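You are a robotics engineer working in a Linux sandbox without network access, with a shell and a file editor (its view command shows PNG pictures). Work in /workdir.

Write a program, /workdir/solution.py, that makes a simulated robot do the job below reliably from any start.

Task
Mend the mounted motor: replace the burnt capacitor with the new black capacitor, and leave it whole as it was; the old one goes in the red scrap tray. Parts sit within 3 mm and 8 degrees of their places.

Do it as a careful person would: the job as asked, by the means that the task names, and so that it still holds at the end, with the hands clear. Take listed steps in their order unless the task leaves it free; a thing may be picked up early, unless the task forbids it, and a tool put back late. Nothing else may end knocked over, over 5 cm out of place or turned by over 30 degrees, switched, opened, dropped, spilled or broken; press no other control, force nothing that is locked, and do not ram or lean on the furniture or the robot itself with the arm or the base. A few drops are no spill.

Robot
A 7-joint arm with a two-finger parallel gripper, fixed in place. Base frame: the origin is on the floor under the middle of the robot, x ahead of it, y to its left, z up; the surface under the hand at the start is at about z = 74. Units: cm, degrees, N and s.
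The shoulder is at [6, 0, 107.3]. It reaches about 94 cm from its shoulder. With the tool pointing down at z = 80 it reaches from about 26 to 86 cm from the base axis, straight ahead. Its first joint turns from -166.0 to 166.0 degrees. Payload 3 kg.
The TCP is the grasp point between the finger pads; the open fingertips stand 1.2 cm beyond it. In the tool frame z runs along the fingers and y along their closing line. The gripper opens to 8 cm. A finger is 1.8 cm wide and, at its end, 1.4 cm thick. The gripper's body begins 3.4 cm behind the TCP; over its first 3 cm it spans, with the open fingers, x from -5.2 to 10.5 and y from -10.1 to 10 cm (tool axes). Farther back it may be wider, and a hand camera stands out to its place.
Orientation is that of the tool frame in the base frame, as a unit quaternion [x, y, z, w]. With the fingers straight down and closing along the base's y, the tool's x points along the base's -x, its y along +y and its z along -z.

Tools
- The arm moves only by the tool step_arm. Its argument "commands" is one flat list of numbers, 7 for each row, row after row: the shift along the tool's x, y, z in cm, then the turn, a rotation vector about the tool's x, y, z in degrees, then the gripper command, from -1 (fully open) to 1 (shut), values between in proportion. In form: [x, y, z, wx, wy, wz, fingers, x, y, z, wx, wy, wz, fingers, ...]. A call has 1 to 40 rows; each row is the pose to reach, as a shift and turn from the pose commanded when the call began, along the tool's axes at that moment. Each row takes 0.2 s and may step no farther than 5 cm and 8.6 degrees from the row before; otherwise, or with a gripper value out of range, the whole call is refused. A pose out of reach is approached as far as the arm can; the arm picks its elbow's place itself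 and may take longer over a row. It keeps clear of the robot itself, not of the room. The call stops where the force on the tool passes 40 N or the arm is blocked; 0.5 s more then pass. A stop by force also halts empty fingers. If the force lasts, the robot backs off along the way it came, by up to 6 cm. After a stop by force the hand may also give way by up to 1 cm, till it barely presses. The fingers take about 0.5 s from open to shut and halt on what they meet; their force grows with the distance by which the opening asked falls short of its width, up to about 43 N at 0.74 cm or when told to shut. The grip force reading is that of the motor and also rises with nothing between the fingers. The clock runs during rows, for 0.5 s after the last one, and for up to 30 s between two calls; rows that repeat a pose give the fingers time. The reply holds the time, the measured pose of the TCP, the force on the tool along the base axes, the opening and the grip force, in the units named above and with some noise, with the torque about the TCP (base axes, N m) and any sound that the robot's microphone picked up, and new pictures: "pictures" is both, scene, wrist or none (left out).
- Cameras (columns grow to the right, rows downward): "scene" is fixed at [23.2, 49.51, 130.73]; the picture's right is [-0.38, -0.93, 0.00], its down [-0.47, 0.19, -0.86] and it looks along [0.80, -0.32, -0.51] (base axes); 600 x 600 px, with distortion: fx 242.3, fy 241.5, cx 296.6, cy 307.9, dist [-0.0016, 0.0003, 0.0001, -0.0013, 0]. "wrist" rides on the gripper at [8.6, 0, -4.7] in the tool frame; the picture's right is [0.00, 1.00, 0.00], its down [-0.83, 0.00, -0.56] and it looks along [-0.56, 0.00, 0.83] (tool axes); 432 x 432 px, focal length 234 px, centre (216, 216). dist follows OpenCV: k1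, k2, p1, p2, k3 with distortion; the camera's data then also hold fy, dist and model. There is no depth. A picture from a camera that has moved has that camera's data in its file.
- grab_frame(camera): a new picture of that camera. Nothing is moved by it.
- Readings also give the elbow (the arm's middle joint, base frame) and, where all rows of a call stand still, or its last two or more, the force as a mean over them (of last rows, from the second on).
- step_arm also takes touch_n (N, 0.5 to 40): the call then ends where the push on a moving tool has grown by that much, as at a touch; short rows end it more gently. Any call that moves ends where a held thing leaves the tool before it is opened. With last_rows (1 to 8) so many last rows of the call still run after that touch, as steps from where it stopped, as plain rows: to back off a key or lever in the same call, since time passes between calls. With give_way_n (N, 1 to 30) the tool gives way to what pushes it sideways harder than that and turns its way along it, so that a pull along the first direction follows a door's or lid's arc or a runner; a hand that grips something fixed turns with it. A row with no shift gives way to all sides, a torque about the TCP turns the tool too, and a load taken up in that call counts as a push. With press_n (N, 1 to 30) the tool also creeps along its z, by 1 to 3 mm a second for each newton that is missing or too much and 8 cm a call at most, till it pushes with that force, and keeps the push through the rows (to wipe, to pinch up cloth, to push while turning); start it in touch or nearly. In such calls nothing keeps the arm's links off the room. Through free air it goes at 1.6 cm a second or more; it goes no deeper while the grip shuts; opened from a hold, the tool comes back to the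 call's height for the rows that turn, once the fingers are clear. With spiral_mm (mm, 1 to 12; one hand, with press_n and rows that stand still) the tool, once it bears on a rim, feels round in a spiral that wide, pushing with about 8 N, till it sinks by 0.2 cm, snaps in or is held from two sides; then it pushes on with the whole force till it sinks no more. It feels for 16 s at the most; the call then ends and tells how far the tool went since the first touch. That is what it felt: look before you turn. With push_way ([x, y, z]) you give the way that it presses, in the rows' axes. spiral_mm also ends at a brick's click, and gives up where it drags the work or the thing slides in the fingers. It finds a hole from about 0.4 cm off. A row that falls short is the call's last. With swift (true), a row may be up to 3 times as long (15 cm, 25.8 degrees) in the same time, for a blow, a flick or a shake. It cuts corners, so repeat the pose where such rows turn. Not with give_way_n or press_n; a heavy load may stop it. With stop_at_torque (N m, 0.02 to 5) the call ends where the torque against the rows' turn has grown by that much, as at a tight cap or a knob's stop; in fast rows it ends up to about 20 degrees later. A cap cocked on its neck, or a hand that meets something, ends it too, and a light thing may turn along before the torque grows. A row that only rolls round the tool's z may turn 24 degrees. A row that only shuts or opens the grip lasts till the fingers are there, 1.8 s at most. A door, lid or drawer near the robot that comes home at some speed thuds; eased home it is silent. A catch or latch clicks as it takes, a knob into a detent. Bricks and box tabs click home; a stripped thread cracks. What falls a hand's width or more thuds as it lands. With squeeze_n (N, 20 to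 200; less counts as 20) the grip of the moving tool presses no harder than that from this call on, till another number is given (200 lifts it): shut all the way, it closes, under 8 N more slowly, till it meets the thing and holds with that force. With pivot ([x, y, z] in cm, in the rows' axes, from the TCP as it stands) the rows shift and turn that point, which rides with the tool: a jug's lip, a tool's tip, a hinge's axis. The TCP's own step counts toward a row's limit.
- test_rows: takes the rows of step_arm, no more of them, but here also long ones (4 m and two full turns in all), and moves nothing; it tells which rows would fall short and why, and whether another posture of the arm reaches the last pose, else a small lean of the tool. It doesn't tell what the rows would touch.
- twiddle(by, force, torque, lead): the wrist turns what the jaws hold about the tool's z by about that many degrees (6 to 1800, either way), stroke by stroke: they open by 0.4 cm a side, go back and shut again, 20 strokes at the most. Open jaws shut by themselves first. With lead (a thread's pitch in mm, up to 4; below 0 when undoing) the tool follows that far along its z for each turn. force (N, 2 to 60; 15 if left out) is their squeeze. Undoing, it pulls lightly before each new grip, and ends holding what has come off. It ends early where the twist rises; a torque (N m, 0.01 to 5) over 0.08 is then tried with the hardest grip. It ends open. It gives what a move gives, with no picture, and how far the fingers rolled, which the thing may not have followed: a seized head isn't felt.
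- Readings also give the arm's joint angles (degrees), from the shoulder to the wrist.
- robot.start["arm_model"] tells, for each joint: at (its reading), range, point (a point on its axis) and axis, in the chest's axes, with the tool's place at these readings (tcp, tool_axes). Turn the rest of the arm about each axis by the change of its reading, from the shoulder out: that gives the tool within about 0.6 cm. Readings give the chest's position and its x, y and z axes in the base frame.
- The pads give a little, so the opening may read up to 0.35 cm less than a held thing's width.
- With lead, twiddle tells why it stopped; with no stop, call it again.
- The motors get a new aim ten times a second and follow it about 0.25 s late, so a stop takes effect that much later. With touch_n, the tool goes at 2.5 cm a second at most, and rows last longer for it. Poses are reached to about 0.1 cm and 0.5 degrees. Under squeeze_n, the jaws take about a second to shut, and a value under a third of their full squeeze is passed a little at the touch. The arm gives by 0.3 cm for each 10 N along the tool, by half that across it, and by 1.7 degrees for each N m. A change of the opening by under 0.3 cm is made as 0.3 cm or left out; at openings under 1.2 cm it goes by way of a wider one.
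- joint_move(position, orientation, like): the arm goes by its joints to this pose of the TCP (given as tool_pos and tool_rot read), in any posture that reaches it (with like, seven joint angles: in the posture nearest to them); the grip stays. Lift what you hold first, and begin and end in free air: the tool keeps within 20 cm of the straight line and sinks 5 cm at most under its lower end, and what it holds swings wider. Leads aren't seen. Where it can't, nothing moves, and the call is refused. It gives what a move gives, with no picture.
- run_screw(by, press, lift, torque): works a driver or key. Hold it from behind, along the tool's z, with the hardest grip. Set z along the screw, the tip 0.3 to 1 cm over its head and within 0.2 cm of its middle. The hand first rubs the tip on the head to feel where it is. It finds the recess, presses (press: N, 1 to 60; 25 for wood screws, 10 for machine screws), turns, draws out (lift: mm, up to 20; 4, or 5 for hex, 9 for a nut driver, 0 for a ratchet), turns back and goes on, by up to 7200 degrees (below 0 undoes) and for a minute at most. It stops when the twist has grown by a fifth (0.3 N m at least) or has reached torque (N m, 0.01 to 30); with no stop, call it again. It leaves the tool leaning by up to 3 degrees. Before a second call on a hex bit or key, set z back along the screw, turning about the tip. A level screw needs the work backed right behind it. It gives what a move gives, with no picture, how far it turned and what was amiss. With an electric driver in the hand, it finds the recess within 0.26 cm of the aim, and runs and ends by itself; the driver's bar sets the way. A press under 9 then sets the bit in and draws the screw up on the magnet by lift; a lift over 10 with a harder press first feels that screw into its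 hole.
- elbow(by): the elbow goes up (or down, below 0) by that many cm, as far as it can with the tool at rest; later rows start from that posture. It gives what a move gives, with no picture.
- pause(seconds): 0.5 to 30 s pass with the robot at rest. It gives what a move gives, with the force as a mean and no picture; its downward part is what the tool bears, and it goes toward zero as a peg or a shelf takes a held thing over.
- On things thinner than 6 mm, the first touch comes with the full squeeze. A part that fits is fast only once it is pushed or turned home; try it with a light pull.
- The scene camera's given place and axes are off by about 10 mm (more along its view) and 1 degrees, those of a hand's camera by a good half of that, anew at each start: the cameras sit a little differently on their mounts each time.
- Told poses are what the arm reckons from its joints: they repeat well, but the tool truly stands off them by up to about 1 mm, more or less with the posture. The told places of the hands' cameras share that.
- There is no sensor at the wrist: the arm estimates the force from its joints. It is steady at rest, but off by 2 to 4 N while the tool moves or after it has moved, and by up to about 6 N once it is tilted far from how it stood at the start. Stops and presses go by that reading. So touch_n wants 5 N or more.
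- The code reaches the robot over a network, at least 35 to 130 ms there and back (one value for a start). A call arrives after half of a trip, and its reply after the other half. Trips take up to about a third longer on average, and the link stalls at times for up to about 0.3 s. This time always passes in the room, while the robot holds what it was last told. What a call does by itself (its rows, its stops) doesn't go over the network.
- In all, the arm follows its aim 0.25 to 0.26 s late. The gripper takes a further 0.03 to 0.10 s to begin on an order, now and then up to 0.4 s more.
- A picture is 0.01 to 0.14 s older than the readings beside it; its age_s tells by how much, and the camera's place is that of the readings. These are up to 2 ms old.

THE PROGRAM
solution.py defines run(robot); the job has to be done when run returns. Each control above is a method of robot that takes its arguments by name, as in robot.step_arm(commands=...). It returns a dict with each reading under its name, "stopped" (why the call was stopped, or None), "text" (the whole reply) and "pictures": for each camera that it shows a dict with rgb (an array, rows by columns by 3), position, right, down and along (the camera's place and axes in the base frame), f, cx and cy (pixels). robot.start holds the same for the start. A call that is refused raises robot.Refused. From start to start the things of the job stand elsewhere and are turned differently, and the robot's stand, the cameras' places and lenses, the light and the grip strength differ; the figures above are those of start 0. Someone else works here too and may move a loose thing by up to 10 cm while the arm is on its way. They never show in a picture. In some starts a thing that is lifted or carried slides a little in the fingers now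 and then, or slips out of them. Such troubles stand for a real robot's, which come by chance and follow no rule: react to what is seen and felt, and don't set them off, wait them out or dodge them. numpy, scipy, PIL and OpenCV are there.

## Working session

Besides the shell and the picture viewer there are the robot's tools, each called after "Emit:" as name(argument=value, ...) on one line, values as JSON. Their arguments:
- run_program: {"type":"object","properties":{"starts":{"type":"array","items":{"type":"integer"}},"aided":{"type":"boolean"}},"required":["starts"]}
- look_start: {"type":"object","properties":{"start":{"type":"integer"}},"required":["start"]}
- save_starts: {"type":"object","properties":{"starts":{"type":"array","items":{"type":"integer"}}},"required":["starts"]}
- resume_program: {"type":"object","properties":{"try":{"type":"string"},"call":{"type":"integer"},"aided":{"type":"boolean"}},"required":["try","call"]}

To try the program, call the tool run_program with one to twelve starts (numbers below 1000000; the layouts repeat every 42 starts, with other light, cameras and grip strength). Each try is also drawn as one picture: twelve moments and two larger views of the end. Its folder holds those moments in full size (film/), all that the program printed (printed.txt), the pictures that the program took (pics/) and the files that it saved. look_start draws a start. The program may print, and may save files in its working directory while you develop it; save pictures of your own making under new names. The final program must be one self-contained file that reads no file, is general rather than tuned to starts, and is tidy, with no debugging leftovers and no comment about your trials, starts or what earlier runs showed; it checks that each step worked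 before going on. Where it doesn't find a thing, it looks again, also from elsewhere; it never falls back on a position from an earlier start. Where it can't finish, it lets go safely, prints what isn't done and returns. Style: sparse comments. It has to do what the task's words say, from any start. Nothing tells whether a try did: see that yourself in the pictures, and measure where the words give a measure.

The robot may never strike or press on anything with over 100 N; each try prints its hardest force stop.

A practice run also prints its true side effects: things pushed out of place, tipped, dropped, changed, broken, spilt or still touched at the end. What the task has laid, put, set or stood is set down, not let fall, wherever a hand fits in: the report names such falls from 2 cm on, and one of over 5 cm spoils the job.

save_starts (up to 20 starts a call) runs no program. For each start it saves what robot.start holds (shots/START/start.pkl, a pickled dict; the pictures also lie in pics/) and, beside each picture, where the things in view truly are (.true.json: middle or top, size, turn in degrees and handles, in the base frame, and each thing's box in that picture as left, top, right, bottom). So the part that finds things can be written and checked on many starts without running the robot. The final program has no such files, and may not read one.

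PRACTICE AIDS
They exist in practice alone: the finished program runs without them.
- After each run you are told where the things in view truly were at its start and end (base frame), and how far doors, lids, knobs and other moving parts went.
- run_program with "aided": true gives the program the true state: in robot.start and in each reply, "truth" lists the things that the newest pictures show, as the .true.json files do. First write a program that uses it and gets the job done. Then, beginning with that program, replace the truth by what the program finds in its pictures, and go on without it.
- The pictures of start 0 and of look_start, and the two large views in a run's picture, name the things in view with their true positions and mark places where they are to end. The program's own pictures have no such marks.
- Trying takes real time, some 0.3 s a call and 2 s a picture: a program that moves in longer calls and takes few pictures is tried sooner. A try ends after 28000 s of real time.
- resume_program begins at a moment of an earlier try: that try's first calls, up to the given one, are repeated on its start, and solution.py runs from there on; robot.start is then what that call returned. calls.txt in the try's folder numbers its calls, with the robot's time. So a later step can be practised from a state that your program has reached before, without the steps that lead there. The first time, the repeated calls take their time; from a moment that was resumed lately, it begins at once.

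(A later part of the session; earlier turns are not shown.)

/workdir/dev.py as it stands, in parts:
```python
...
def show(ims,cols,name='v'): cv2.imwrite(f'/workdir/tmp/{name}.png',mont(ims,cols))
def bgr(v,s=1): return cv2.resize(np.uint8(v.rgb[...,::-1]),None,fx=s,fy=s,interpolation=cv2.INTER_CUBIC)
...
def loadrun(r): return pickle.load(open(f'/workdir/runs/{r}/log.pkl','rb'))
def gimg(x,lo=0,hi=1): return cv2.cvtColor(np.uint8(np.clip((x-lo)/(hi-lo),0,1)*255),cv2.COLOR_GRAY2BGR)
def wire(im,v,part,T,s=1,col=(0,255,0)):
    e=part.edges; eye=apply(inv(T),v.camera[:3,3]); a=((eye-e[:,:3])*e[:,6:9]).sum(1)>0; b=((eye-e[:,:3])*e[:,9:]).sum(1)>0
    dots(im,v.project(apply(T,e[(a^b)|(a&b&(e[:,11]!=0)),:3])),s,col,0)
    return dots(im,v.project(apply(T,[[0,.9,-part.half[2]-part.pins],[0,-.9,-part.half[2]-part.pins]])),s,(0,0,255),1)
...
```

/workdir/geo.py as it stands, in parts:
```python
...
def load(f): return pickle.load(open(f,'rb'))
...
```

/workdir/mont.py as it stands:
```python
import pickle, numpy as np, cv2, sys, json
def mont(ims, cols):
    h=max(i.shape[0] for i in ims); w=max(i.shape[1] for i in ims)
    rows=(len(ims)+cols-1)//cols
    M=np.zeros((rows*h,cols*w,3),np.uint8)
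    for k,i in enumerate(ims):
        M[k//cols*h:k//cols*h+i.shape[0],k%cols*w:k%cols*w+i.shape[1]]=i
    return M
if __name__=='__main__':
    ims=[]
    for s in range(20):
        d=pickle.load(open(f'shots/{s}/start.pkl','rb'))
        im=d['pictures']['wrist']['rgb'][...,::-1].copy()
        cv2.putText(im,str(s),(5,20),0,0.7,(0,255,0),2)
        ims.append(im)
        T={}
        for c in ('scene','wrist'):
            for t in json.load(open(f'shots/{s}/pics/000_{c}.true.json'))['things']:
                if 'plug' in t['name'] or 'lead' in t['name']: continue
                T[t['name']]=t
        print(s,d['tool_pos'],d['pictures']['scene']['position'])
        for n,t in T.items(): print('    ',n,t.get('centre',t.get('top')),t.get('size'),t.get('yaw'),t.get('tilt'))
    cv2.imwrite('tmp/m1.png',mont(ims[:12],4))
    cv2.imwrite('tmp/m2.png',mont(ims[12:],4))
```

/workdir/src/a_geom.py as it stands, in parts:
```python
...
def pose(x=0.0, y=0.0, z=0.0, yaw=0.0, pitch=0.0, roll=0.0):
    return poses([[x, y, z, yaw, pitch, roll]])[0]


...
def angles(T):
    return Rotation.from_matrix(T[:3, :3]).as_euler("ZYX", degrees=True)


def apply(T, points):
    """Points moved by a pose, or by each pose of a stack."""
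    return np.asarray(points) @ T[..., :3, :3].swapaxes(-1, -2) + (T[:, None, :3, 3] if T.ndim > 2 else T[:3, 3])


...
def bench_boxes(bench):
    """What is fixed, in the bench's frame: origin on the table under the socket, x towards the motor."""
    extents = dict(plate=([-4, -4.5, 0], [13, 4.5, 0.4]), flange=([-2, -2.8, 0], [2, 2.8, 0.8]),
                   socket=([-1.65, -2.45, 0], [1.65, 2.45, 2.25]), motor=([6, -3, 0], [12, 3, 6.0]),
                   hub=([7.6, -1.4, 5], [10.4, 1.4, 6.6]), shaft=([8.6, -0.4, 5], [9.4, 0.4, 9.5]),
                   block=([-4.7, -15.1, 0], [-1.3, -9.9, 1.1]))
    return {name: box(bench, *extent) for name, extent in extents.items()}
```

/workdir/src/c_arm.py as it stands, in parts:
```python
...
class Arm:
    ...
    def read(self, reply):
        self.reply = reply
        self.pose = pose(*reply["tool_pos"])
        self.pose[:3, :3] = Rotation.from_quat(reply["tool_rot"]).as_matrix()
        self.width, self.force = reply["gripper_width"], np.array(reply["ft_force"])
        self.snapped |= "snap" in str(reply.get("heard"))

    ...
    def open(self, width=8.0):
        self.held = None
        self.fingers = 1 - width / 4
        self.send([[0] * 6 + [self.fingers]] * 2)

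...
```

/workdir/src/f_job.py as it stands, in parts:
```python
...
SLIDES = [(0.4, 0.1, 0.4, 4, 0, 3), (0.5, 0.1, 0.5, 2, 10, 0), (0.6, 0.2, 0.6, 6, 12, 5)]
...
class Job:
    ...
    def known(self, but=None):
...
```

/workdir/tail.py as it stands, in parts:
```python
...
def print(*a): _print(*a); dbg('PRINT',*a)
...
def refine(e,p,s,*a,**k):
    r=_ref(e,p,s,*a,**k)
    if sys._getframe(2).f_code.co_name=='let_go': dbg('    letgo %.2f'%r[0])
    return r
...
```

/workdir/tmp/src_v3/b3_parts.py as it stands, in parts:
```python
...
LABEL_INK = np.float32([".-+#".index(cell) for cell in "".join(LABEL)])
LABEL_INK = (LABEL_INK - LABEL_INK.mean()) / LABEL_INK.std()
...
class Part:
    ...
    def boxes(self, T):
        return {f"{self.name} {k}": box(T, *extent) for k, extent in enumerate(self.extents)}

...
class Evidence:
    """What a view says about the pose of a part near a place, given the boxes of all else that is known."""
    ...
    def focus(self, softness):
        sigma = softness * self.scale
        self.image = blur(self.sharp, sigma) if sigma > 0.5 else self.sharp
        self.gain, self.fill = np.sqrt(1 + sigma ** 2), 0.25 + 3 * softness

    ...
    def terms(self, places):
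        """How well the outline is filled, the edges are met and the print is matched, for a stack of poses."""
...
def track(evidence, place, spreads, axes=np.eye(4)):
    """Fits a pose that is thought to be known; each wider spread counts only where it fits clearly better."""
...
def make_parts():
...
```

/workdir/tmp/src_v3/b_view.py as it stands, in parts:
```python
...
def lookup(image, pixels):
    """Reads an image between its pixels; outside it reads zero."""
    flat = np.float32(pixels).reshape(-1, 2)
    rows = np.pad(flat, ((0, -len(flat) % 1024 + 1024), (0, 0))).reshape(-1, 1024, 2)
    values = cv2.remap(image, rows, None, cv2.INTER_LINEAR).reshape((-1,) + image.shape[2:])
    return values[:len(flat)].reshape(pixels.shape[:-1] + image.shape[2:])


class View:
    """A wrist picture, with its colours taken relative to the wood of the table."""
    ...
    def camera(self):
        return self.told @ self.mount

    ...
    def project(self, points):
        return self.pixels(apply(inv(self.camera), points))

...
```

View /workdir/tmp/v.png

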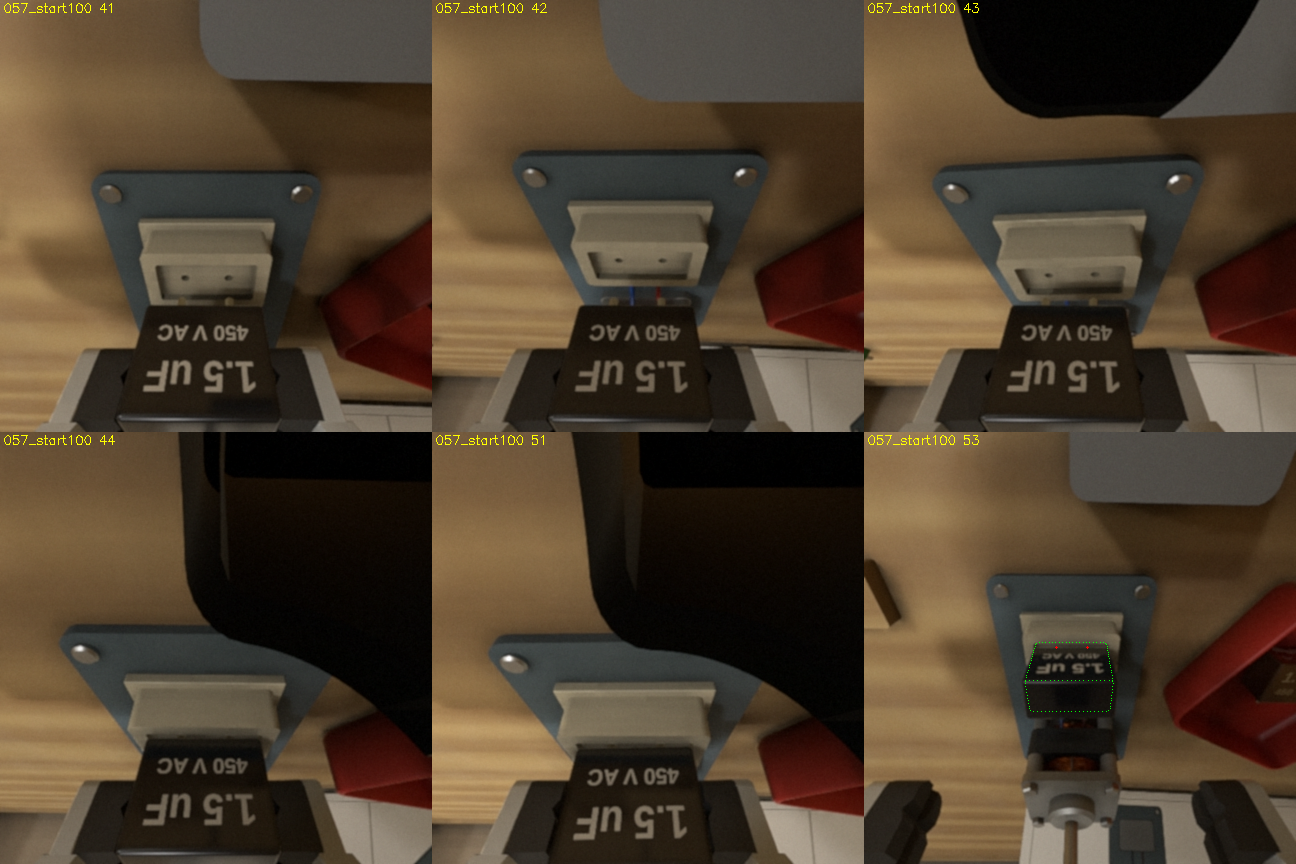

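```bash
cd /workdir && cat dev.py | head -40; cat > tmp/endcheck.py <<'E'
import pickle,sys,re,glob
for r in sys.argv[1:]:
    try: d=pickle.load(open(r+'/log.pkl','rb'))
    except Exception as e: print(r,'no log'); continue
    tr=d['log'][-1]['truth']; n=tr.get('new black capacitor'); c=tr.get('grey capacitor cover'); o=tr.get('burnt capacitor')
    L=open(r+'/log.txt').read().splitlines()
    presses=[l for l in L if '  press (28' in l or '  press (30' in l]
    snaps=sum(' True (' in l for l in presses)
    ok=n and abs(n['centre'][2]-77.0)<0.11 and n['tilt']<2 and abs(c['centre'][2]-77.2)<0.11 and c['tilt']<2 and snaps>=2 and 'mended' in L[-2]
    if not ok or len(sys.argv)<3: print(r,n and (n['centre'],n['tilt']),c['centre'],c['tilt'],'snaps',snaps,L[-2][:60])
print('checked',len(sys.argv)-1)
E
python tmp/endcheck.py runs/043_* runs/044_* runs/049_* runs/050_* runs/055_* runs/056_* runs/057_*
```

```text
import sys; sys.path.insert(0,"/workdir")
import pickle,glob,json,sys,time,os
import numpy as np
from mont import mont
for f in sorted(glob.glob('/workdir/src/*.py')): exec(compile(open(f).read(),f,'exec'))
np.set_printoptions(suppress=True,linewidth=170,precision=3)
def truthB(s):
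    th={}
    for c in ('scene','wrist'):
        for t in json.load(open(f'/workdir/shots/{s}/pics/000_{c}.true.json'))['things']: th[t['name']]=t
    c=th['grey capacitor cover']; return pose(c['centre'][0],c['centre'][1],74,c['yaw']+90),th
def toolpose(d):
    T=pose(*d['tool_pos']); T[:3,:3]=Rotation.from_quat(d['tool_rot']).as_matrix(); return T
def show(ims,cols,name='v'): cv2.imwrite(f'/workdir/tmp/{name}.png',mont(ims,cols))
def bgr(v,s=1): return cv2.resize(np.uint8(v.rgb[...,::-1]),None,fx=s,fy=s,interpolation=cv2.INTER_CUBIC)
def dots(im,uv,s=1,col=(0,255,0),r=1):
    for q in np.reshape(uv,(-1,2)):
        if np.all(abs(q)<3000): cv2.circle(im,tuple(np.round((q+.5)*s-.5).astype(int).tolist()),r,col,-1) if r else im.__setitem__(tuple(np.clip(np.round((q[::-1]+.5)*s-.5).astype(int),0,len(im)-1)),col)
    return im
RUNS=['012_start8']+[f'013_start{k}' for k in (19,4,11,22,17,6,26,14,10,1)]
def loadrun(r): return pickle.load(open(f'/workdir/runs/{r}/log.pkl','rb'))
def gimg(x,lo=0,hi=1): return cv2.cvtColor(np.uint8(np.clip((x-lo)/(hi-lo),0,1)*255),cv2.COLOR_GRAY2BGR)
def wire(im,v,part,T,s=1,col=(0,255,0)):
    e=part.edges; eye=apply(inv(T),v.camera[:3,3]); a=((eye-e[:,:3])*e[:,6:9]).sum(1)>0; b=((eye-e[:,:3])*e[:,9:]).sum(1)>0
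    dots(im,v.project(apply(T,e[(a^b)|(a&b&(e[:,11]!=0)),:3])),s,col,0)
    return dots(im,v.project(apply(T,[[0,.9,-part.half[2]-part.pins],[0,-.9,-part.half[2]-part.pins]])),s,(0,0,255),1)
def crop(im,v,T,s=1,r=100):
    c=np.round((v.project(T[:3,3])+.5)*s).astype(int); im=np.pad(im,((r,r),(r,r),(0,0))); c=np.clip(c,0,432*s)
    return im[c[1]:c[1]+2*r,c[0]:c[0]+2*r].copy()
def tag(im,t): cv2.putText(im,t,(3,12),0,.42,(0,255,255),1); return im
runs/043_start50 ([60.7, 24.0, 77.0], 2) [60.7, 24.0, 77.2] 0 snaps 2  283.8 PRINT The motor is mended and the burnt capacitor is 
runs/044_start61 ([69.1, 29.0, 75.3], 98) [60.7, 24.0, 77.2] 0 snaps 0  195.8 PRINT Stopped, because the new capacitor is not where
runs/049_start67 ([60.7, 24.0, 77.0], 2) [60.7, 24.0, 77.2] 0 snaps 2  308.2 PRINT The motor is mended and the burnt capacitor is 
runs/050_start101 ([67.0, -33.1, 77.0], 3) [67.0, -33.0, 77.2] 0 snaps 2  350.4 PRINT The motor is mended and the burnt capacitor is 
runs/050_start103 ([60.6, 24.0, 77.0], 3) [60.7, 24.0, 77.2] 0 snaps 2  469.6 PRINT The motor is mended and the burnt capacitor is 
runs/050_start106 ([39.6, 49.0, 76.1], 0) [28.6, 53.3, 76.3] 0 snaps 0  399.7 PRINT Stopped, because the arm was held up on its way
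runs/050_start94 ([60.7, 39.0, 77.0], 2) [60.7, 39.0, 77.2] 0 snaps 2  322.2 PRINT The motor is mended and the burnt capacitor is 
runs/055_start85 ([60.7, 29.1, 77.0], 2) [60.7, 29.0, 77.2] 0 snaps 2  301.7 PRINT The motor is mended and the burnt capacitor is 
runs/055_start86 ([60.7, 34.0, 77.0], 2) [60.7, 34.0, 77.2] 0 snaps 2  344.5 PRINT The motor is mended and the burnt capacitor is 
runs/055_start90 ([51.3, 13.2, 76.7], 90) [70.7, 34.0, 77.2] 0 snaps 0   88.4 PRINT Stopped, because there is no place to put the n
runs/055_start92 ([60.8, 24.0, 77.0], 2) [60.7, 24.0, 77.2] 0 snaps 2  283.2 PRINT The motor is mended and the burnt capacitor is 
runs/057_start100 ([65.7, 29.0, 77.3], 0) [65.7, 29.0, 77.2] 0 snaps 1  453.5 PRINT The motor is mended and the burnt capacitor is 
runs/057_start104 ([60.7, 34.0, 77.0], 2) [60.7, 34.0, 77.2] 0 snaps 2  300.4 PRINT The motor is mended and the burnt capacitor is 
checked 68
```

```bash
cd /workdir && cat > tmp/h1.py <<'E'
exec(open('/workdir/dev.py').read())
d=loadrun('057_start100'); P={p.name:p for p in make_parts()}; part=P['new capacitor']; B=d['B']
e=d['log'][41]; v=View(e['pic'],e['w'],d['mount']); known=bench_boxes(B)
for n,T in e['poses'].items():
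    if T is not None and n!=part.name: known.update(P[n].boxes(T))
T0=v.tool@inv(e['grasp']); ev=Evidence(v,part,T0[:3,3],known)
fits=[(0,T0),refine([ev],T0,np.divide(SLIDES[0],4),v.tool,(0.05,0))]
for s in SLIDES: fits.append(refine([ev],refine([ev],T0,s,v.tool)[1],np.divide(s,4),v.tool,(0,0)))
ims=[]
for sc,T in fits:
    ev.focus(0); print('%.2f'%sc,np.ravel(ev.terms(T[None])),(inv(B)@T)[:3,3],angles(inv(B)@T))
    ims.append(wire(bgr(v,2),v,part,T,2)[500:,130:700])
ims=[ims[0],ims[1],ims[3]]+[cv2.resize(gimg(x,*r),None,fx=2,fy=2)[500:,130:700] for x,r in ((ev.sharp[...,0],(-1,1)),(ev.sharp[...,3],(0,1.2)),(ev.near,(0,.3)))]
show(ims,3)
E
python tmp/h1.py
```

```text
0.00 [ 0.134 -0.144  0.812] [ 0.03  -0.055  5.271] [179.883   0.014  -0.015]
1.16 [0.126 0.247 0.836] [ 0.038 -0.008  5.28 ] [179.491   0.014   0.004]
1.19 [0.112 0.272 0.85 ] [ 0.201 -0.079  5.189] [177.279   0.024   0.357]
1.26 [0.118 0.43  0.759] [ 0.321 -0.099  4.807] [176.689 -17.536   0.368]
1.30 [0.129 0.399 0.824] [ 0.157 -0.015  4.959] [-178.479  -12.562   -1.729]
```

View /workdir/tmp/v.png

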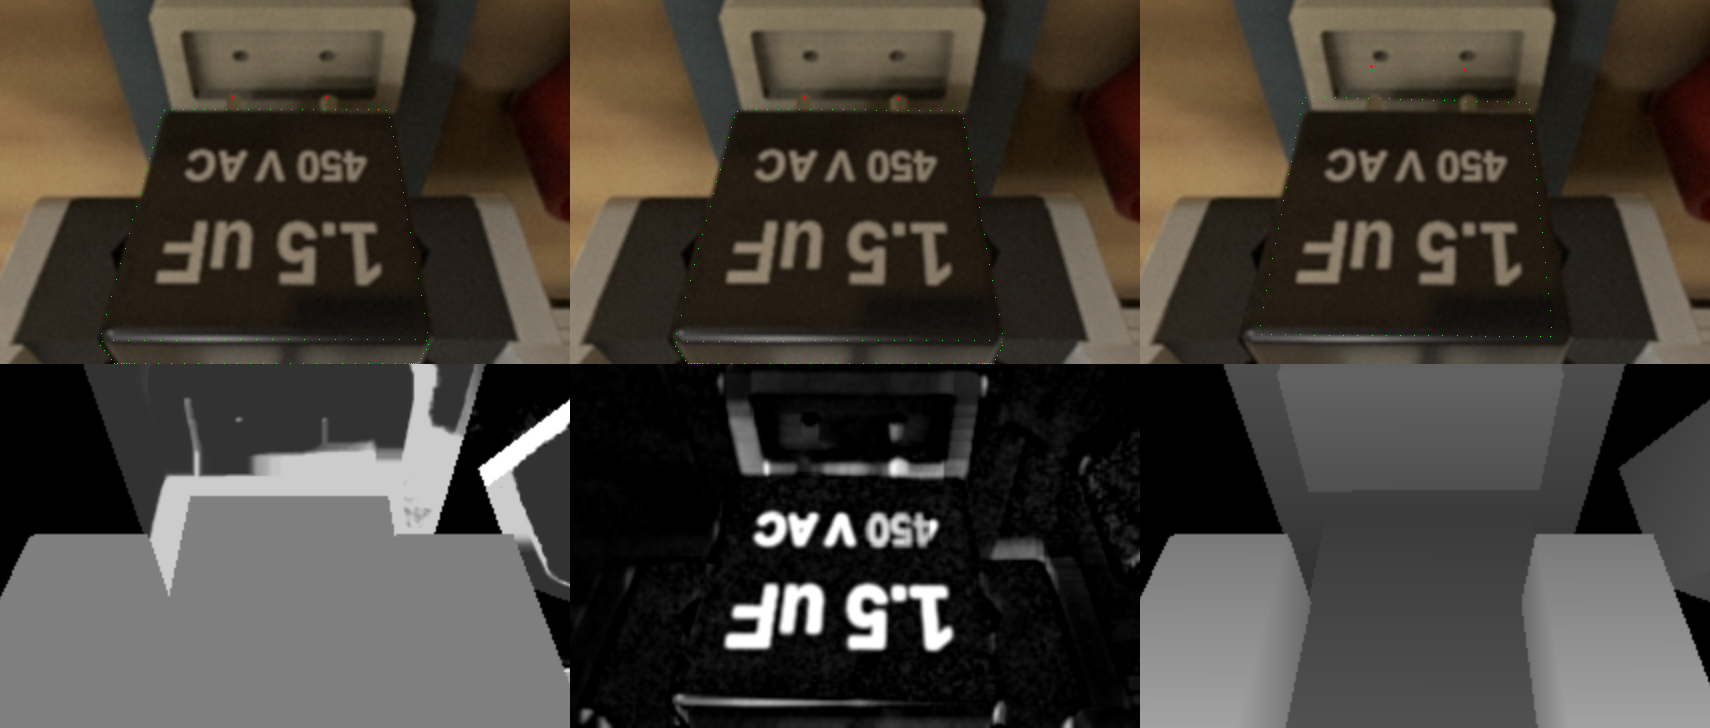

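```bash
cd /workdir && mkdir -p tmp/held && cat > tmp/hx.py <<'E'
exec(open('/workdir/dev.py').read())
N={'new capacitor':'new black capacitor','burnt capacitor':'burnt capacitor','cover':'grey capacitor cover'}
cnt={}
for r in sorted(os.listdir('runs')):
    if r[:3] not in sys.argv[1:] or not os.path.exists(f'runs/{r}/log.pkl'): continue
    d=loadrun(r); out=[]
    for k,e in enumerate(d['log']):
        if e['grasp'] is None or e['name'] not in ('put','line_up','within'): continue
        v=View(e['pic'],e['w'],d['mount']); T=v.tool@inv(e['grasp'])
        c=[(norm(np.array(t['centre'])-T[:3,3]),n,t) for n in N for t in [e['truth'].get(N[n])] if t and t['_n']==k and e['poses'][n] is None]
        if not c: continue
        far,n,t=min(c,key=lambda x:x[0])
        if far>2.5: continue
        out.append(dict(e,run=r,k=k,part=n,t=t,B=d['B'],mount=d['mount'])); cnt[n]=cnt.get(n,0)+1
    pickle.dump(out,open(f'tmp/held/{r}.pkl','wb'))
print(cnt)
E
python tmp/hx.py 043 044 049 050 055 056 057
cat > tmp/hb.py <<'E'
# usage: hb.py part variant.py tag [half]
exec(open('/workdir/dev.py').read())
cv2.setNumThreads(1)
def fit(ev,T0,v): return track([ev],T0,SLIDES,v.tool)
exec(open(sys.argv[2]).read())
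P={p.name:p for p in make_parts()}; part=P[sys.argv[1]]; res=[]
for f in sorted(glob.glob('tmp/held/*.pkl')):
    for e in pickle.load(open(f,'rb')):
        if e['part']!=part.name: continue
        v=View(e['pic'],e['w'],e['mount']); known=bench_boxes(e['B'])
        for n,T in e['poses'].items():
            if T is not None and n!=part.name: known.update(P[n].boxes(T))
        T0=v.tool@inv(e['grasp']); ev=Evidence(v,part,T0[:3,3],known)
        sc,T=fit(ev,T0,v)
        def err(T): return np.r_[inv(v.tool)[:3,:3]@(apply(T,[0,0,-part.pins/2])-e['t']['centre']),np.degrees(np.arccos(np.clip(T[2,2],-1,1)))-e['t']['tilt']]
        res.append(dict(run=e['run'],k=e['k'],name=e['name'],sc=sc,e0=err(T0),e=err(T),T=T,T0=T0,tilt=e['t']['tilt']))
pickle.dump(res,open(f'tmp/res_{sys.argv[3]}.pkl','wb'))
E=np.array([r['e'] for r in res]); E0=np.array([r['e0'] for r in res])
print(sys.argv[3],len(E),'mean',E.mean(0),'sd',E.std(0),'tilt>4:',(abs(E[:,3])>4).sum(),'>7:',(abs(E[:,3])>7).sum(),'pos>.3:',(norm(E[:,:3],axis=1)>.3).sum(),'| prior tilt>4',(abs(E0[:,3])>4).sum(),'pos>.3',(norm(E0[:,:3],axis=1)>.3).sum())
E
echo > tmp/var0.py; time OMP_NUM_THREADS=1 OPENBLAS_NUM_THREADS=1 python tmp/hb.py "new capacitor" tmp/var0.py base
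```

```text
{'new capacitor': 400, 'cover': 213, 'burnt capacitor': 83}
base 400 mean [-0.     0.016  0.039 -0.512] sd [0.117 0.088 0.092 2.283] tilt>4: 14 >7: 13 pos>.3: 20 | prior tilt>4 15 pos>.3 31
real	6m26.949s
user	6m26.354s
sys	0m0.241s
```

```bash
cd /workdir && cat > tmp/hr.py <<'E'
exec(open('/workdir/dev.py').read())
res=pickle.load(open(f'tmp/res_{sys.argv[1]}.pkl','rb'))
for r in res:
    if r['run']=='057_start100' and r['k']>42: continue
    if abs(r['e'][3])>3.5 or norm(r['e'][:3])>.3 or len(sys.argv)>2 and (abs(r['e0'][3])>3.5 or norm(r['e0'][:3])>.35): print(r['run'],r['k'],r['name'],'%.2f'%r['sc'],'prior',np.round(r['e0'],2),'fit',np.round(r['e'],2),'tilt',r['tilt'])
print(np.percentile([r['sc'] for r in res],[1,5,25,50,75]))
E
python tmp/hr.py base all
```

```text
044_start54 42 put 1.63 prior [ -0.01   0.23   0.14 -13.  ] fit [-0.1  -0.11  0.08 -1.44] tilt 13
044_start58 15 put 1.67 prior [-0.43  0.11 -0.01  0.  ] fit [-0.08  0.02 -0.17  0.  ] tilt 0
044_start59 16 put 1.88 prior [ 1.23 -0.15 -0.91 -1.  ] fit [ 0.01 -0.18  0.08 -0.69] tilt 1
049_start54 10 put 2.19 prior [ 0.19 -0.06 -1.35 -0.12] fit [-0.21 -0.05  0.15 -0.12] tilt 90
049_start54 11 put 2.29 prior [-0.24 -0.04  0.17  0.15] fit [-0.25 -0.04  0.18  0.14] tilt 90
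049_start65 52 put 2.33 prior [ 0.13 -0.15  0.25  5.98] fit [ 0.11  0.02  0.08 -2.42] tilt 84
049_start65 53 put 2.13 prior [ 0.09  0.11  0.11 -2.61] fit [ 0.01  0.11  0.19 -3.66] tilt 83
049_start65 64 put 1.50 prior [0.2  0.22 0.05 0.  ] fit [ 0.32  0.27 -0.02  0.  ] tilt 0
049_start65 65 line_up 1.58 prior [0.32 0.19 0.02 0.  ] fit [0.12 0.16 0.11 0.  ] tilt 0
049_start67 10 put 1.36 prior [ 0.02 -0.15  0.09 -1.19] fit [-0.08 -0.1   0.19  3.89] tilt 91
049_start67 11 put 0.98 prior [-0.11 -0.08  0.2   3.75] fit [-0.07 -0.07  0.17  3.74] tilt 96
050_start68 10 put 1.87 prior [-0.58 -0.01 -1.5   0.03] fit [-0.06 -0.03  0.07 -2.66] tilt 90
050_start70 16 line_up 1.81 prior [-0.09  0.06 -0.17 -4.  ] fit [-0.1   0.05 -0.17 -4.  ] tilt 4
055_start85 10 put 2.00 prior [ 0.64  0.01 -0.37  0.02] fit [-0.08  0.1   0.19  0.02] tilt 90
055_start85 16 put 1.90 prior [ 0.39  0.13 -0.01 -3.31] fit [ 0.21  0.16 -0.06 -2.77] tilt 5
055_start85 17 line_up 1.87 prior [ 0.3   0.18 -0.04 -3.07] fit [ 0.28  0.19 -0.02 -3.08] tilt 5
055_start85 35 put 1.68 prior [ 0.13  0.05  0.32 -1.  ] fit [ 0.05  0.07  0.09 -0.21] tilt 1
055_start86 45 within 1.73 prior [-0.08  0.09  0.01  0.07] fit [ 0.3   0.19 -0.17  1.66] tilt 1
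055_start86 46 within 1.69 prior [ 0.3   0.19 -0.18  1.61] fit [ 0.29  0.18 -0.18  1.31] tilt 1
055_start86 47 line_up 1.70 prior [ 0.29  0.18 -0.11  1.31] fit [-0.08  0.12  0.06  1.3 ] tilt 1
055_start89 11 put 0.71 prior [ 0.64  0.05 -0.37 -0.12] fit [ 0.01  0.07 -0.01 -0.12] tilt 90
055_start92 10 put 2.14 prior [-0.    0.02 -1.46 -0.01] fit [-0.06  0.05  0.11 -0.65] tilt 90
055_start93 34 put 1.46 prior [0.2  0.06 0.08 0.  ] fit [ 0.34  0.11 -0.01  0.85] tilt 0
055_start93 35 put 1.50 prior [ 0.37  0.1  -0.05 -1.  ] fit [0.04 0.04 0.08 0.9 ] tilt 1
056_start90 10 put 1.25 prior [ 0.2  -0.09 -0.05  0.83] fit [ 0.16 -0.05  0.26  0.74] tilt 89
056_start90 11 put 1.17 prior [ 0.18 -0.05  0.3   0.74] fit [ 0.16 -0.07  0.31  0.53] tilt 89
057_start100 41 put 1.30 prior [-0.06 -0.01 -0.01  0.  ] fit [-0.09  0.04  0.29 12.65] tilt 0
057_start100 42 put 1.24 prior [ -0.04   0.06   0.28 -13.  ] fit [  0.06   0.08   0.25 -13.  ] tilt 13
057_start105 37 put 1.62 prior [ 0.23 -0.05  0.04 -1.  ] fit [ 0.27  0.05 -0.15  4.08] tilt 1
057_start105 38 put 1.73 prior [ 0.22  0.03 -0.13 -5.  ] fit [-0.    0.03  0.11 -1.38] tilt 5
057_start107 10 put 2.07 prior [ 0.93 -0.04 -1.36 -0.2 ] fit [-0.09  0.01 -0.   -0.2 ] tilt 90
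057_start107 35 put 1.76 prior [ 0.02  0.04 -1.12 -5.  ] fit [ 0.05  0.05 -0.06 -2.38] tilt 5
057_start109 10 put 1.10 prior [ 0.14  0.1  -0.03 -0.07] fit [0.09 0.12 0.1  7.47] tilt 90
057_start109 11 put 0.78 prior [0.03 0.15 0.11 7.17] fit [-0.    0.15  0.15  7.17] tilt 83
057_start109 76 put 2.05 prior [ 0.13  0.08 -0.92  0.  ] fit [ 0.08  0.06 -0.06  0.  ] tilt 0
057_start111 29 put 1.56 prior [0.16 0.12 0.02 0.  ] fit [ 0.25  0.18 -0.08  0.  ] tilt 0
057_start99 10 put 1.46 prior [-0.22 -0.13  0.13  1.05] fit [-0.32 -0.12  0.21  1.05] tilt 89
[0.795 1.242 1.619 1.761 1.937]
```

```bash
cd /workdir && cat > tmp/h2.py <<'E'
exec(open('/workdir/dev.py').read())
P={p.name:p for p in make_parts()}; part=P['new capacitor']
res=pickle.load(open('tmp/res_base.pkl','rb')); R={(r['run'],r['k']):r for r in res}
# rectify the face towards the camera for good fits
S=0.02; ys=np.arange(-2.1,2.1,S)+S/2; zs=np.arange(1.8,-1.8,-S)-S/2
G=np.array([[[1,y,z] for y in ys] for z in zs]); out=[]
for f in sorted(glob.glob('tmp/held/*.pkl')):
    for e in pickle.load(open(f,'rb')):
        r=R.get((e['run'],e['k']))
        if not r or r['sc']<1.75 or abs(r['e'][3])>1.2 or e['name']=='within': continue
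        v=View(e['pic'],e['w'],e['mount']); T=r['T']; eye=apply(inv(T),v.camera[:3,3])
        if eye[0]<0: T=T@pose(yaw=180); eye=apply(inv(T),v.camera[:3,3])
        if (eye[0]-1)/norm(eye)<0.55: continue
        out.append((lookup(np.float32(v.rgb.mean(2)),v.project(apply(T,G))),eye))
print(len(out)); pickle.dump(out,open('tmp/rect.pkl','wb'))
A=np.array([o[0] for o in out]); eyes=np.array([o[1] for o in out]); up=eyes[:,2]>3
print(up.sum(),eyes[up].mean(0),eyes[~up].mean(0))
N=A/np.percentile(A[:,40:140,30:180],97,axis=(1,2))[:,None,None]
lab=cv2.resize(LABEL_INK.reshape(20,38),None,fx=4,fy=5,interpolation=cv2.INTER_NEAREST); L=np.zeros(A.shape[1:]); L[35:135,29:181]=lab/4+.15
show([cv2.resize(gimg(x,0,1.2),None,fx=2,fy=2) for x in (N[up].mean(0),N[~up].mean(0),L)],3)
E
python tmp/h2.py
```

```text
155
48 [ 8.414 -0.017  5.844] [10.085 -0.056 -1.039]
```

View /workdir/tmp/v.png

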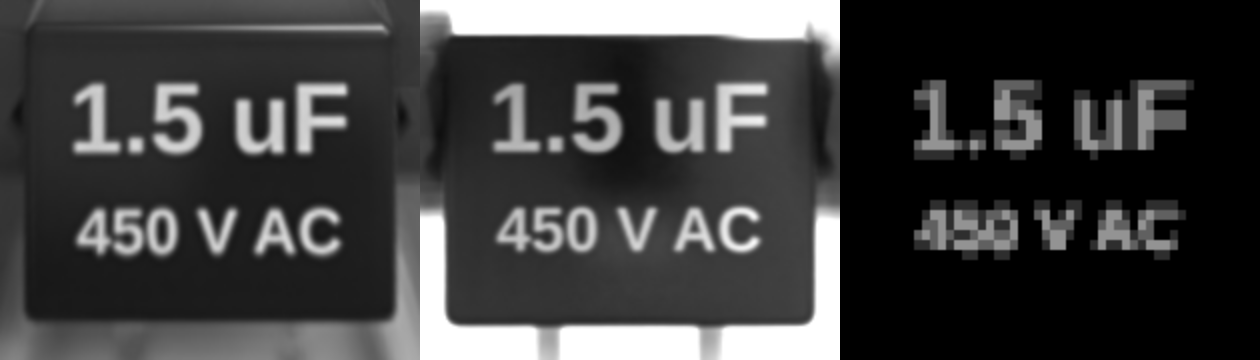

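```bash
cd /workdir && cat > tmp/h3.py <<'E'
exec(open('/workdir/dev.py').read())
P={p.name:p for p in make_parts()}; part=P['new capacitor']
res=pickle.load(open('tmp/res_base.pkl','rb')); R={(r['run'],r['k']):r for r in res}
S=0.01; ys=np.arange(-1.6,1.6,S)+S/2; zs=np.arange(1.2,-1.0,-S)-S/2
G=np.array([[[1,y,z] for y in ys] for z in zs]); out=[]; sub=[]; n=0
bad={('057_start100',41),('057_start100',42),('057_start100',43),('057_start100',44),('057_start100',51),('057_start109',10),('057_start109',11),('049_start67',10),('057_start105',37),('044_start54',42),('049_start65',52),('057_start107',35),('044_start59',16),('055_start86',45),('055_start93',34),('049_start65',64),('050_start68',10),('055_start85',16),('050_start70',16),('057_start107',10),('056_start90',10)}
for f in sorted(glob.glob('tmp/held/*.pkl')):
    for e in pickle.load(open(f,'rb')):
        r=R.get((e['run'],e['k']))
        if not r: continue
        n+=1
        if n%7==0 or (e['run'],e['k']) in bad: sub.append(e)
        if r['sc']<1.75 or abs(r['e'][3])>1.2 or e['name']=='within': continue
        v=View(e['pic'],e['w'],e['mount']); T=r['T']; eye=apply(inv(T),v.camera[:3,3])
        if eye[0]<0: T=T@pose(yaw=180); eye=apply(inv(T),v.camera[:3,3])
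        if (eye[0]-1)/norm(eye)<0.55: continue
        ev=Evidence(v,part,T[:3,3],{})
        out.append((lookup(ev.sharp[...,3].copy(),v.project(apply(T,G))),eye,r['e']))
A=np.array([o[0] for o in out]); eyes=np.array([o[1] for o in out]); up=eyes[:,2]>3; E=np.array([o[2] for o in out])
print(E[up].mean(0),E[~up].mean(0),len(sub))
os.makedirs('tmp/heldsub',exist_ok=True); pickle.dump(sub,open('tmp/heldsub/a.pkl','wb'))
np.save('tmp/ink.npy',np.array([A[up].mean(0),A[~up].mean(0)]))
for m in (A[up].mean(0),A[~up].mean(0)):
    for ax,c in ((1,zs),(0,ys)):
        p=m.max(ax)>0.5*m.max(); print(np.round(c[np.flatnonzero(p[1:]!=p[:-1])],2))
E
python tmp/h3.py
```

```text
[-0.006  0.025  0.005 -0.522] [ 0.027  0.005  0.037 -0.304] 76
[ 0.98  0.23 -0.24 -0.8 ]
[-1.38  1.39]
[ 0.99  0.25 -0.25 -0.74]
[-1.38  0.85  0.86  1.39]
```

```bash
cd /workdir && sed -i "s#glob.glob('tmp/held/\*.pkl')#glob.glob(os.environ.get('SET','tmp/held')+'/*.pkl')#" tmp/hb.py && cat > tmp/varA.py <<'E'
_m=np.load('tmp/ink.npy')[1][15:205,15:305]; _m=cv2.resize(_m,(58,38),interpolation=cv2.INTER_AREA)
_q=np.clip(np.round((_m-np.median(_m))/(np.percentile(_m,97)-np.median(_m))*3),0,3)
LABEL_POINTS=np.float32([[1,0.05*(c-28.5),1.025-0.05*l] for l in range(38) for c in range(58)])
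LABEL_INK=np.float32(_q.ravel()); LABEL_INK=(LABEL_INK-LABEL_INK.mean())/LABEL_INK.std()
W=float(os.environ.get('W',1))
def fit(ev,T0,v):
    ev.part.printed=W
    return track([ev],T0,SLIDES,v.tool)
E
cat > tmp/varB.py <<'E'
W=float(os.environ.get('W',1))
def fit(ev,T0,v):
    ev.part.printed=W
    return track([ev],T0,SLIDES,v.tool)
E
export OMP_NUM_THREADS=1 OPENBLAS_NUM_THREADS=1 SET=tmp/heldsub
(W=1 python tmp/hb.py "new capacitor" tmp/varA.py A1; W=1 python tmp/hb.py "new capacitor" tmp/varB.py B1 ) & (W=3 python tmp/hb.py "new capacitor" tmp/varA.py A3;  W=3 python tmp/hb.py "new capacitor" tmp/varB.py B3); wait; for t in A1 A3; do python tmp/hr.py $t; done
```

```text
A3 76 mean [ 0.012  0.013  0.054 -0.979] sd [0.097 0.093 0.104 3.588] tilt>4: 7 >7: 7 pos>.3: 6 | prior tilt>4 9 pos>.3 11
A1 76 mean [ 0.017  0.013  0.061 -0.354] sd [0.149 0.09  0.119 4.124] tilt>4: 8 >7: 8 pos>.3: 10 | prior tilt>4 9 pos>.3 11
B1 76 mean [ 0.032  0.018  0.055 -0.41 ] sd [0.152 0.095 0.118 3.972] tilt>4: 9 >7: 8 pos>.3: 12 | prior tilt>4 9 pos>.3 11
B3 76 mean [ 0.027  0.015  0.057 -0.613] sd [0.138 0.092 0.111 3.586] tilt>4: 8 >7: 7 pos>.3: 6 | prior tilt>4 9 pos>.3 11
049_start54 11 put 2.28 prior [-0.24 -0.04  0.17  0.15] fit [-0.24 -0.04  0.17  0.15] tilt 90
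049_start65 64 put 1.44 prior [0.2  0.22 0.05 0.  ] fit [0.24 0.26 0.01 0.  ] tilt 0
049_start67 10 put 1.36 prior [ 0.02 -0.15  0.09 -1.19] fit [-0.08 -0.1   0.19  3.89] tilt 91
050_start70 16 line_up 1.89 prior [-0.09  0.06 -0.17 -4.  ] fit [-0.11  0.05 -0.16 -4.  ] tilt 4
056_start90 10 put 1.25 prior [ 0.2  -0.09 -0.05  0.83] fit [ 0.16 -0.05  0.26  0.74] tilt 89
056_start90 11 put 1.17 prior [ 0.18 -0.05  0.3   0.74] fit [ 0.16 -0.07  0.31  0.53] tilt 89
057_start100 41 put 1.34 prior [-0.06 -0.01 -0.01  0.  ] fit [-0.19 -0.02  0.39 14.97] tilt 0
057_start100 42 put 1.24 prior [ -0.04   0.06   0.28 -13.  ] fit [ -0.     0.06   0.26 -13.  ] tilt 13
057_start105 37 put 1.58 prior [ 0.23 -0.05  0.04 -1.  ] fit [ 0.32  0.   -0.17  3.91] tilt 1
057_start109 10 put 1.10 prior [ 0.14  0.1  -0.03 -0.07] fit [0.09 0.12 0.1  7.57] tilt 90
057_start109 11 put 0.78 prior [0.03 0.15 0.11 7.17] fit [-0.    0.15  0.15  7.17] tilt 83
[0.774 1.152 1.542 1.76  1.919]
049_start65 52 put 4.05 prior [ 0.13 -0.15  0.25  5.98] fit [ 0.11  0.03  0.07 -3.52] tilt 84
049_start65 64 put 3.31 prior [0.2  0.22 0.05 0.  ] fit [0.19 0.26 0.03 0.  ] tilt 0
049_start67 10 put 1.36 prior [ 0.02 -0.15  0.09 -1.19] fit [-0.08 -0.1   0.19  3.89] tilt 91
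050_start70 16 line_up 3.61 prior [-0.09  0.06 -0.17 -4.  ] fit [-0.1   0.06 -0.16 -4.  ] tilt 4
056_start90 10 put 1.25 prior [ 0.2  -0.09 -0.05  0.83] fit [ 0.16 -0.05  0.26  0.74] tilt 89
056_start90 11 put 1.17 prior [ 0.18 -0.05  0.3   0.74] fit [ 0.16 -0.07  0.31  0.53] tilt 89
057_start100 42 put 2.94 prior [ -0.04   0.06   0.28 -13.  ] fit [ -0.01   0.05   0.27 -13.  ] tilt 13
057_start109 10 put 1.10 prior [ 0.14  0.1  -0.03 -0.07] fit [0.09 0.12 0.1  7.4 ] tilt 90
057_start109 11 put 0.78 prior [0.03 0.15 0.11 7.17] fit [-0.    0.15  0.15  7.17] tilt 83
[1.022 1.33  3.35  3.538 3.732]
```

```bash
cd /workdir && grep calib runs/057_start100/log.txt | cut -c1-120; cat > tmp/h4.py <<'E'
exec(open('/workdir/dev.py').read())
if len(sys.argv)>1: exec(open('tmp/varA.py').read())
P={p.name:p for p in make_parts()}; part=P['new capacitor']
for run,k,tilt in (('057_start100',41,0),('057_start105',37,0),('057_start102',None,0)):
    d=loadrun(run); B=d['B']
    if k is None: k=[i for i,e in enumerate(d['log']) if e['name']=='put' and e['grasp'] is not None and e['poses']['new capacitor'] is None][-1]
    e=d['log'][k]; v=View(e['pic'],e['w'],d['mount']); known=bench_boxes(B)
    T0=v.tool@inv(e['grasp']); ev=Evidence(v,part,T0[:3,3],known)
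    print(run,k)
    for ang in (-15,-10,-5,0,5,10,15):
        piv=pose(*T0[:3,3]); piv[:3,:3]=v.tool[:3,:3]; T=piv@pose(pitch=ang)@inv(piv)@T0
        s1,T1=refine([ev],refine([ev],T,[.3,.1,.3,2,0,0],v.tool)[1],[.1,.03,.1,1,0,0],v.tool,(0,0)); t1=np.ravel(ev.terms(T1[None]))
        part.printed=20; s2,T2=refine([ev],T1,[.1,.03,.1,1,0,0],v.tool,(0,0)); part.printed=1; t2=np.ravel(ev.terms(T2[None]))
        print(ang,t1,(inv(v.tool)@T1)[:3,3],'| label only',t2,(inv(v.tool)@T2)[:3,3])
E
python tmp/h4.py fine
```

```text
  16.6 calib (0.39 -0.68 2.54|-0.1 0.3 -0.3) (65.73 29.04 73.99|0.0 0.0 0.0) 120 [('grey capacitor cover', [65.7, 29.0, 
057_start100 41
-15 [ 0.052 -0.186  0.628] [0.274 0.044 0.55 ] | label only [ 0.062 -0.366  0.662] [ 0.131 -0.011  0.648]
-10 [ 0.094 -0.089  0.739] [0.42  0.047 0.65 ] | label only [ 0.093 -0.223  0.801] [0.241 0.036 0.699]
-5 [0.104 0.471 0.903] [0.099 0.029 0.865] | label only [0.102 0.446 0.906] [0.095 0.027 0.862]
0 [0.122 0.255 0.866] [-0.01   0.046  0.965] | label only [ 0.16  -0.002  0.938] [0.005 0.033 0.99 ]
5 [0.123 0.043 0.833] [0.048 0.055 1.097] | label only [ 0.135 -0.223  0.919] [-0.015  0.026  1.087]
10 [0.12  0.233 0.752] [-0.155  0.02   1.295] | label only [0.124 0.003 0.878] [-0.053  0.018  1.198]
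15 [0.131 0.197 0.774] [ 0.141 -0.028  1.212] | label only [0.121 0.317 0.829] [-0.192  0.006  1.36 ]
057_start105 37
-15 [0.137 0.156 0.506] [-0.196  0.02   0.764] | label only [ 0.11  -0.24   0.597] [-0.134  0.036  0.545]
-10 [0.163 0.378 0.531] [0.074 0.028 0.658] | label only [ 0.122 -0.318  0.713] [ 0.029 -0.001  0.57 ]
-5 [0.177 0.596 0.866] [0.042 0.009 0.656] | label only [0.174 0.558 0.874] [ 0.038 -0.006  0.66 ]
0 [0.17  0.418 0.827] [-0.318  0.016  0.945] | label only [0.187 0.268 0.938] [-0.174 -0.005  0.895]
5 [0.187 0.188 0.662] [ 0.143 -0.005  0.845] | label only [ 0.187 -0.089  0.91 ] [-0.334  0.022  1.094]
10 [0.193 0.214 0.75 ] [-0.2    0.044  1.147] | label only [ 0.187 -0.105  0.831] [-0.41   0.024  1.242]
15 [0.196 0.18  0.72 ] [-0.48   0.046  1.419] | label only [0.195 0.085 0.753] [-0.425  0.042  1.355]
057_start102 35
-15 [0.2   0.058 0.517] [-0.505 -0.034  1.081] | label only [ 0.204 -0.349  0.581] [-0.105 -0.021  0.702]
-10 [0.269 0.413 0.385] [ 0.093 -0.007  0.775] | label only [ 0.237 -0.335  0.657] [ 0.04  -0.008  0.615]
-5 [0.263 0.568 0.629] [ 0.01  -0.003  0.83 ] | label only [0.263 0.138 0.76 ] [ 0.122 -0.017  0.649]
0 [0.282 0.542 0.762] [-0.08  -0.01   0.875] | label only [0.282 0.297 0.824] [ 0.019 -0.01   0.831]
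5 [0.272 0.328 0.61 ] [-0.79  -0.003  1.586] | label only [ 0.26  -0.117  0.802] [-0.107  0.002  1.038]
10 [0.253 0.03  0.728] [-0.269 -0.007  1.288] | label only [0.253 0.024 0.731] [-0.269  0.005  1.289]
15 [ 0.257 -0.039  0.621] [-0.258  0.003  1.432] | label only [ 0.26  -0.089  0.646] [-0.398  0.009  1.513]
```

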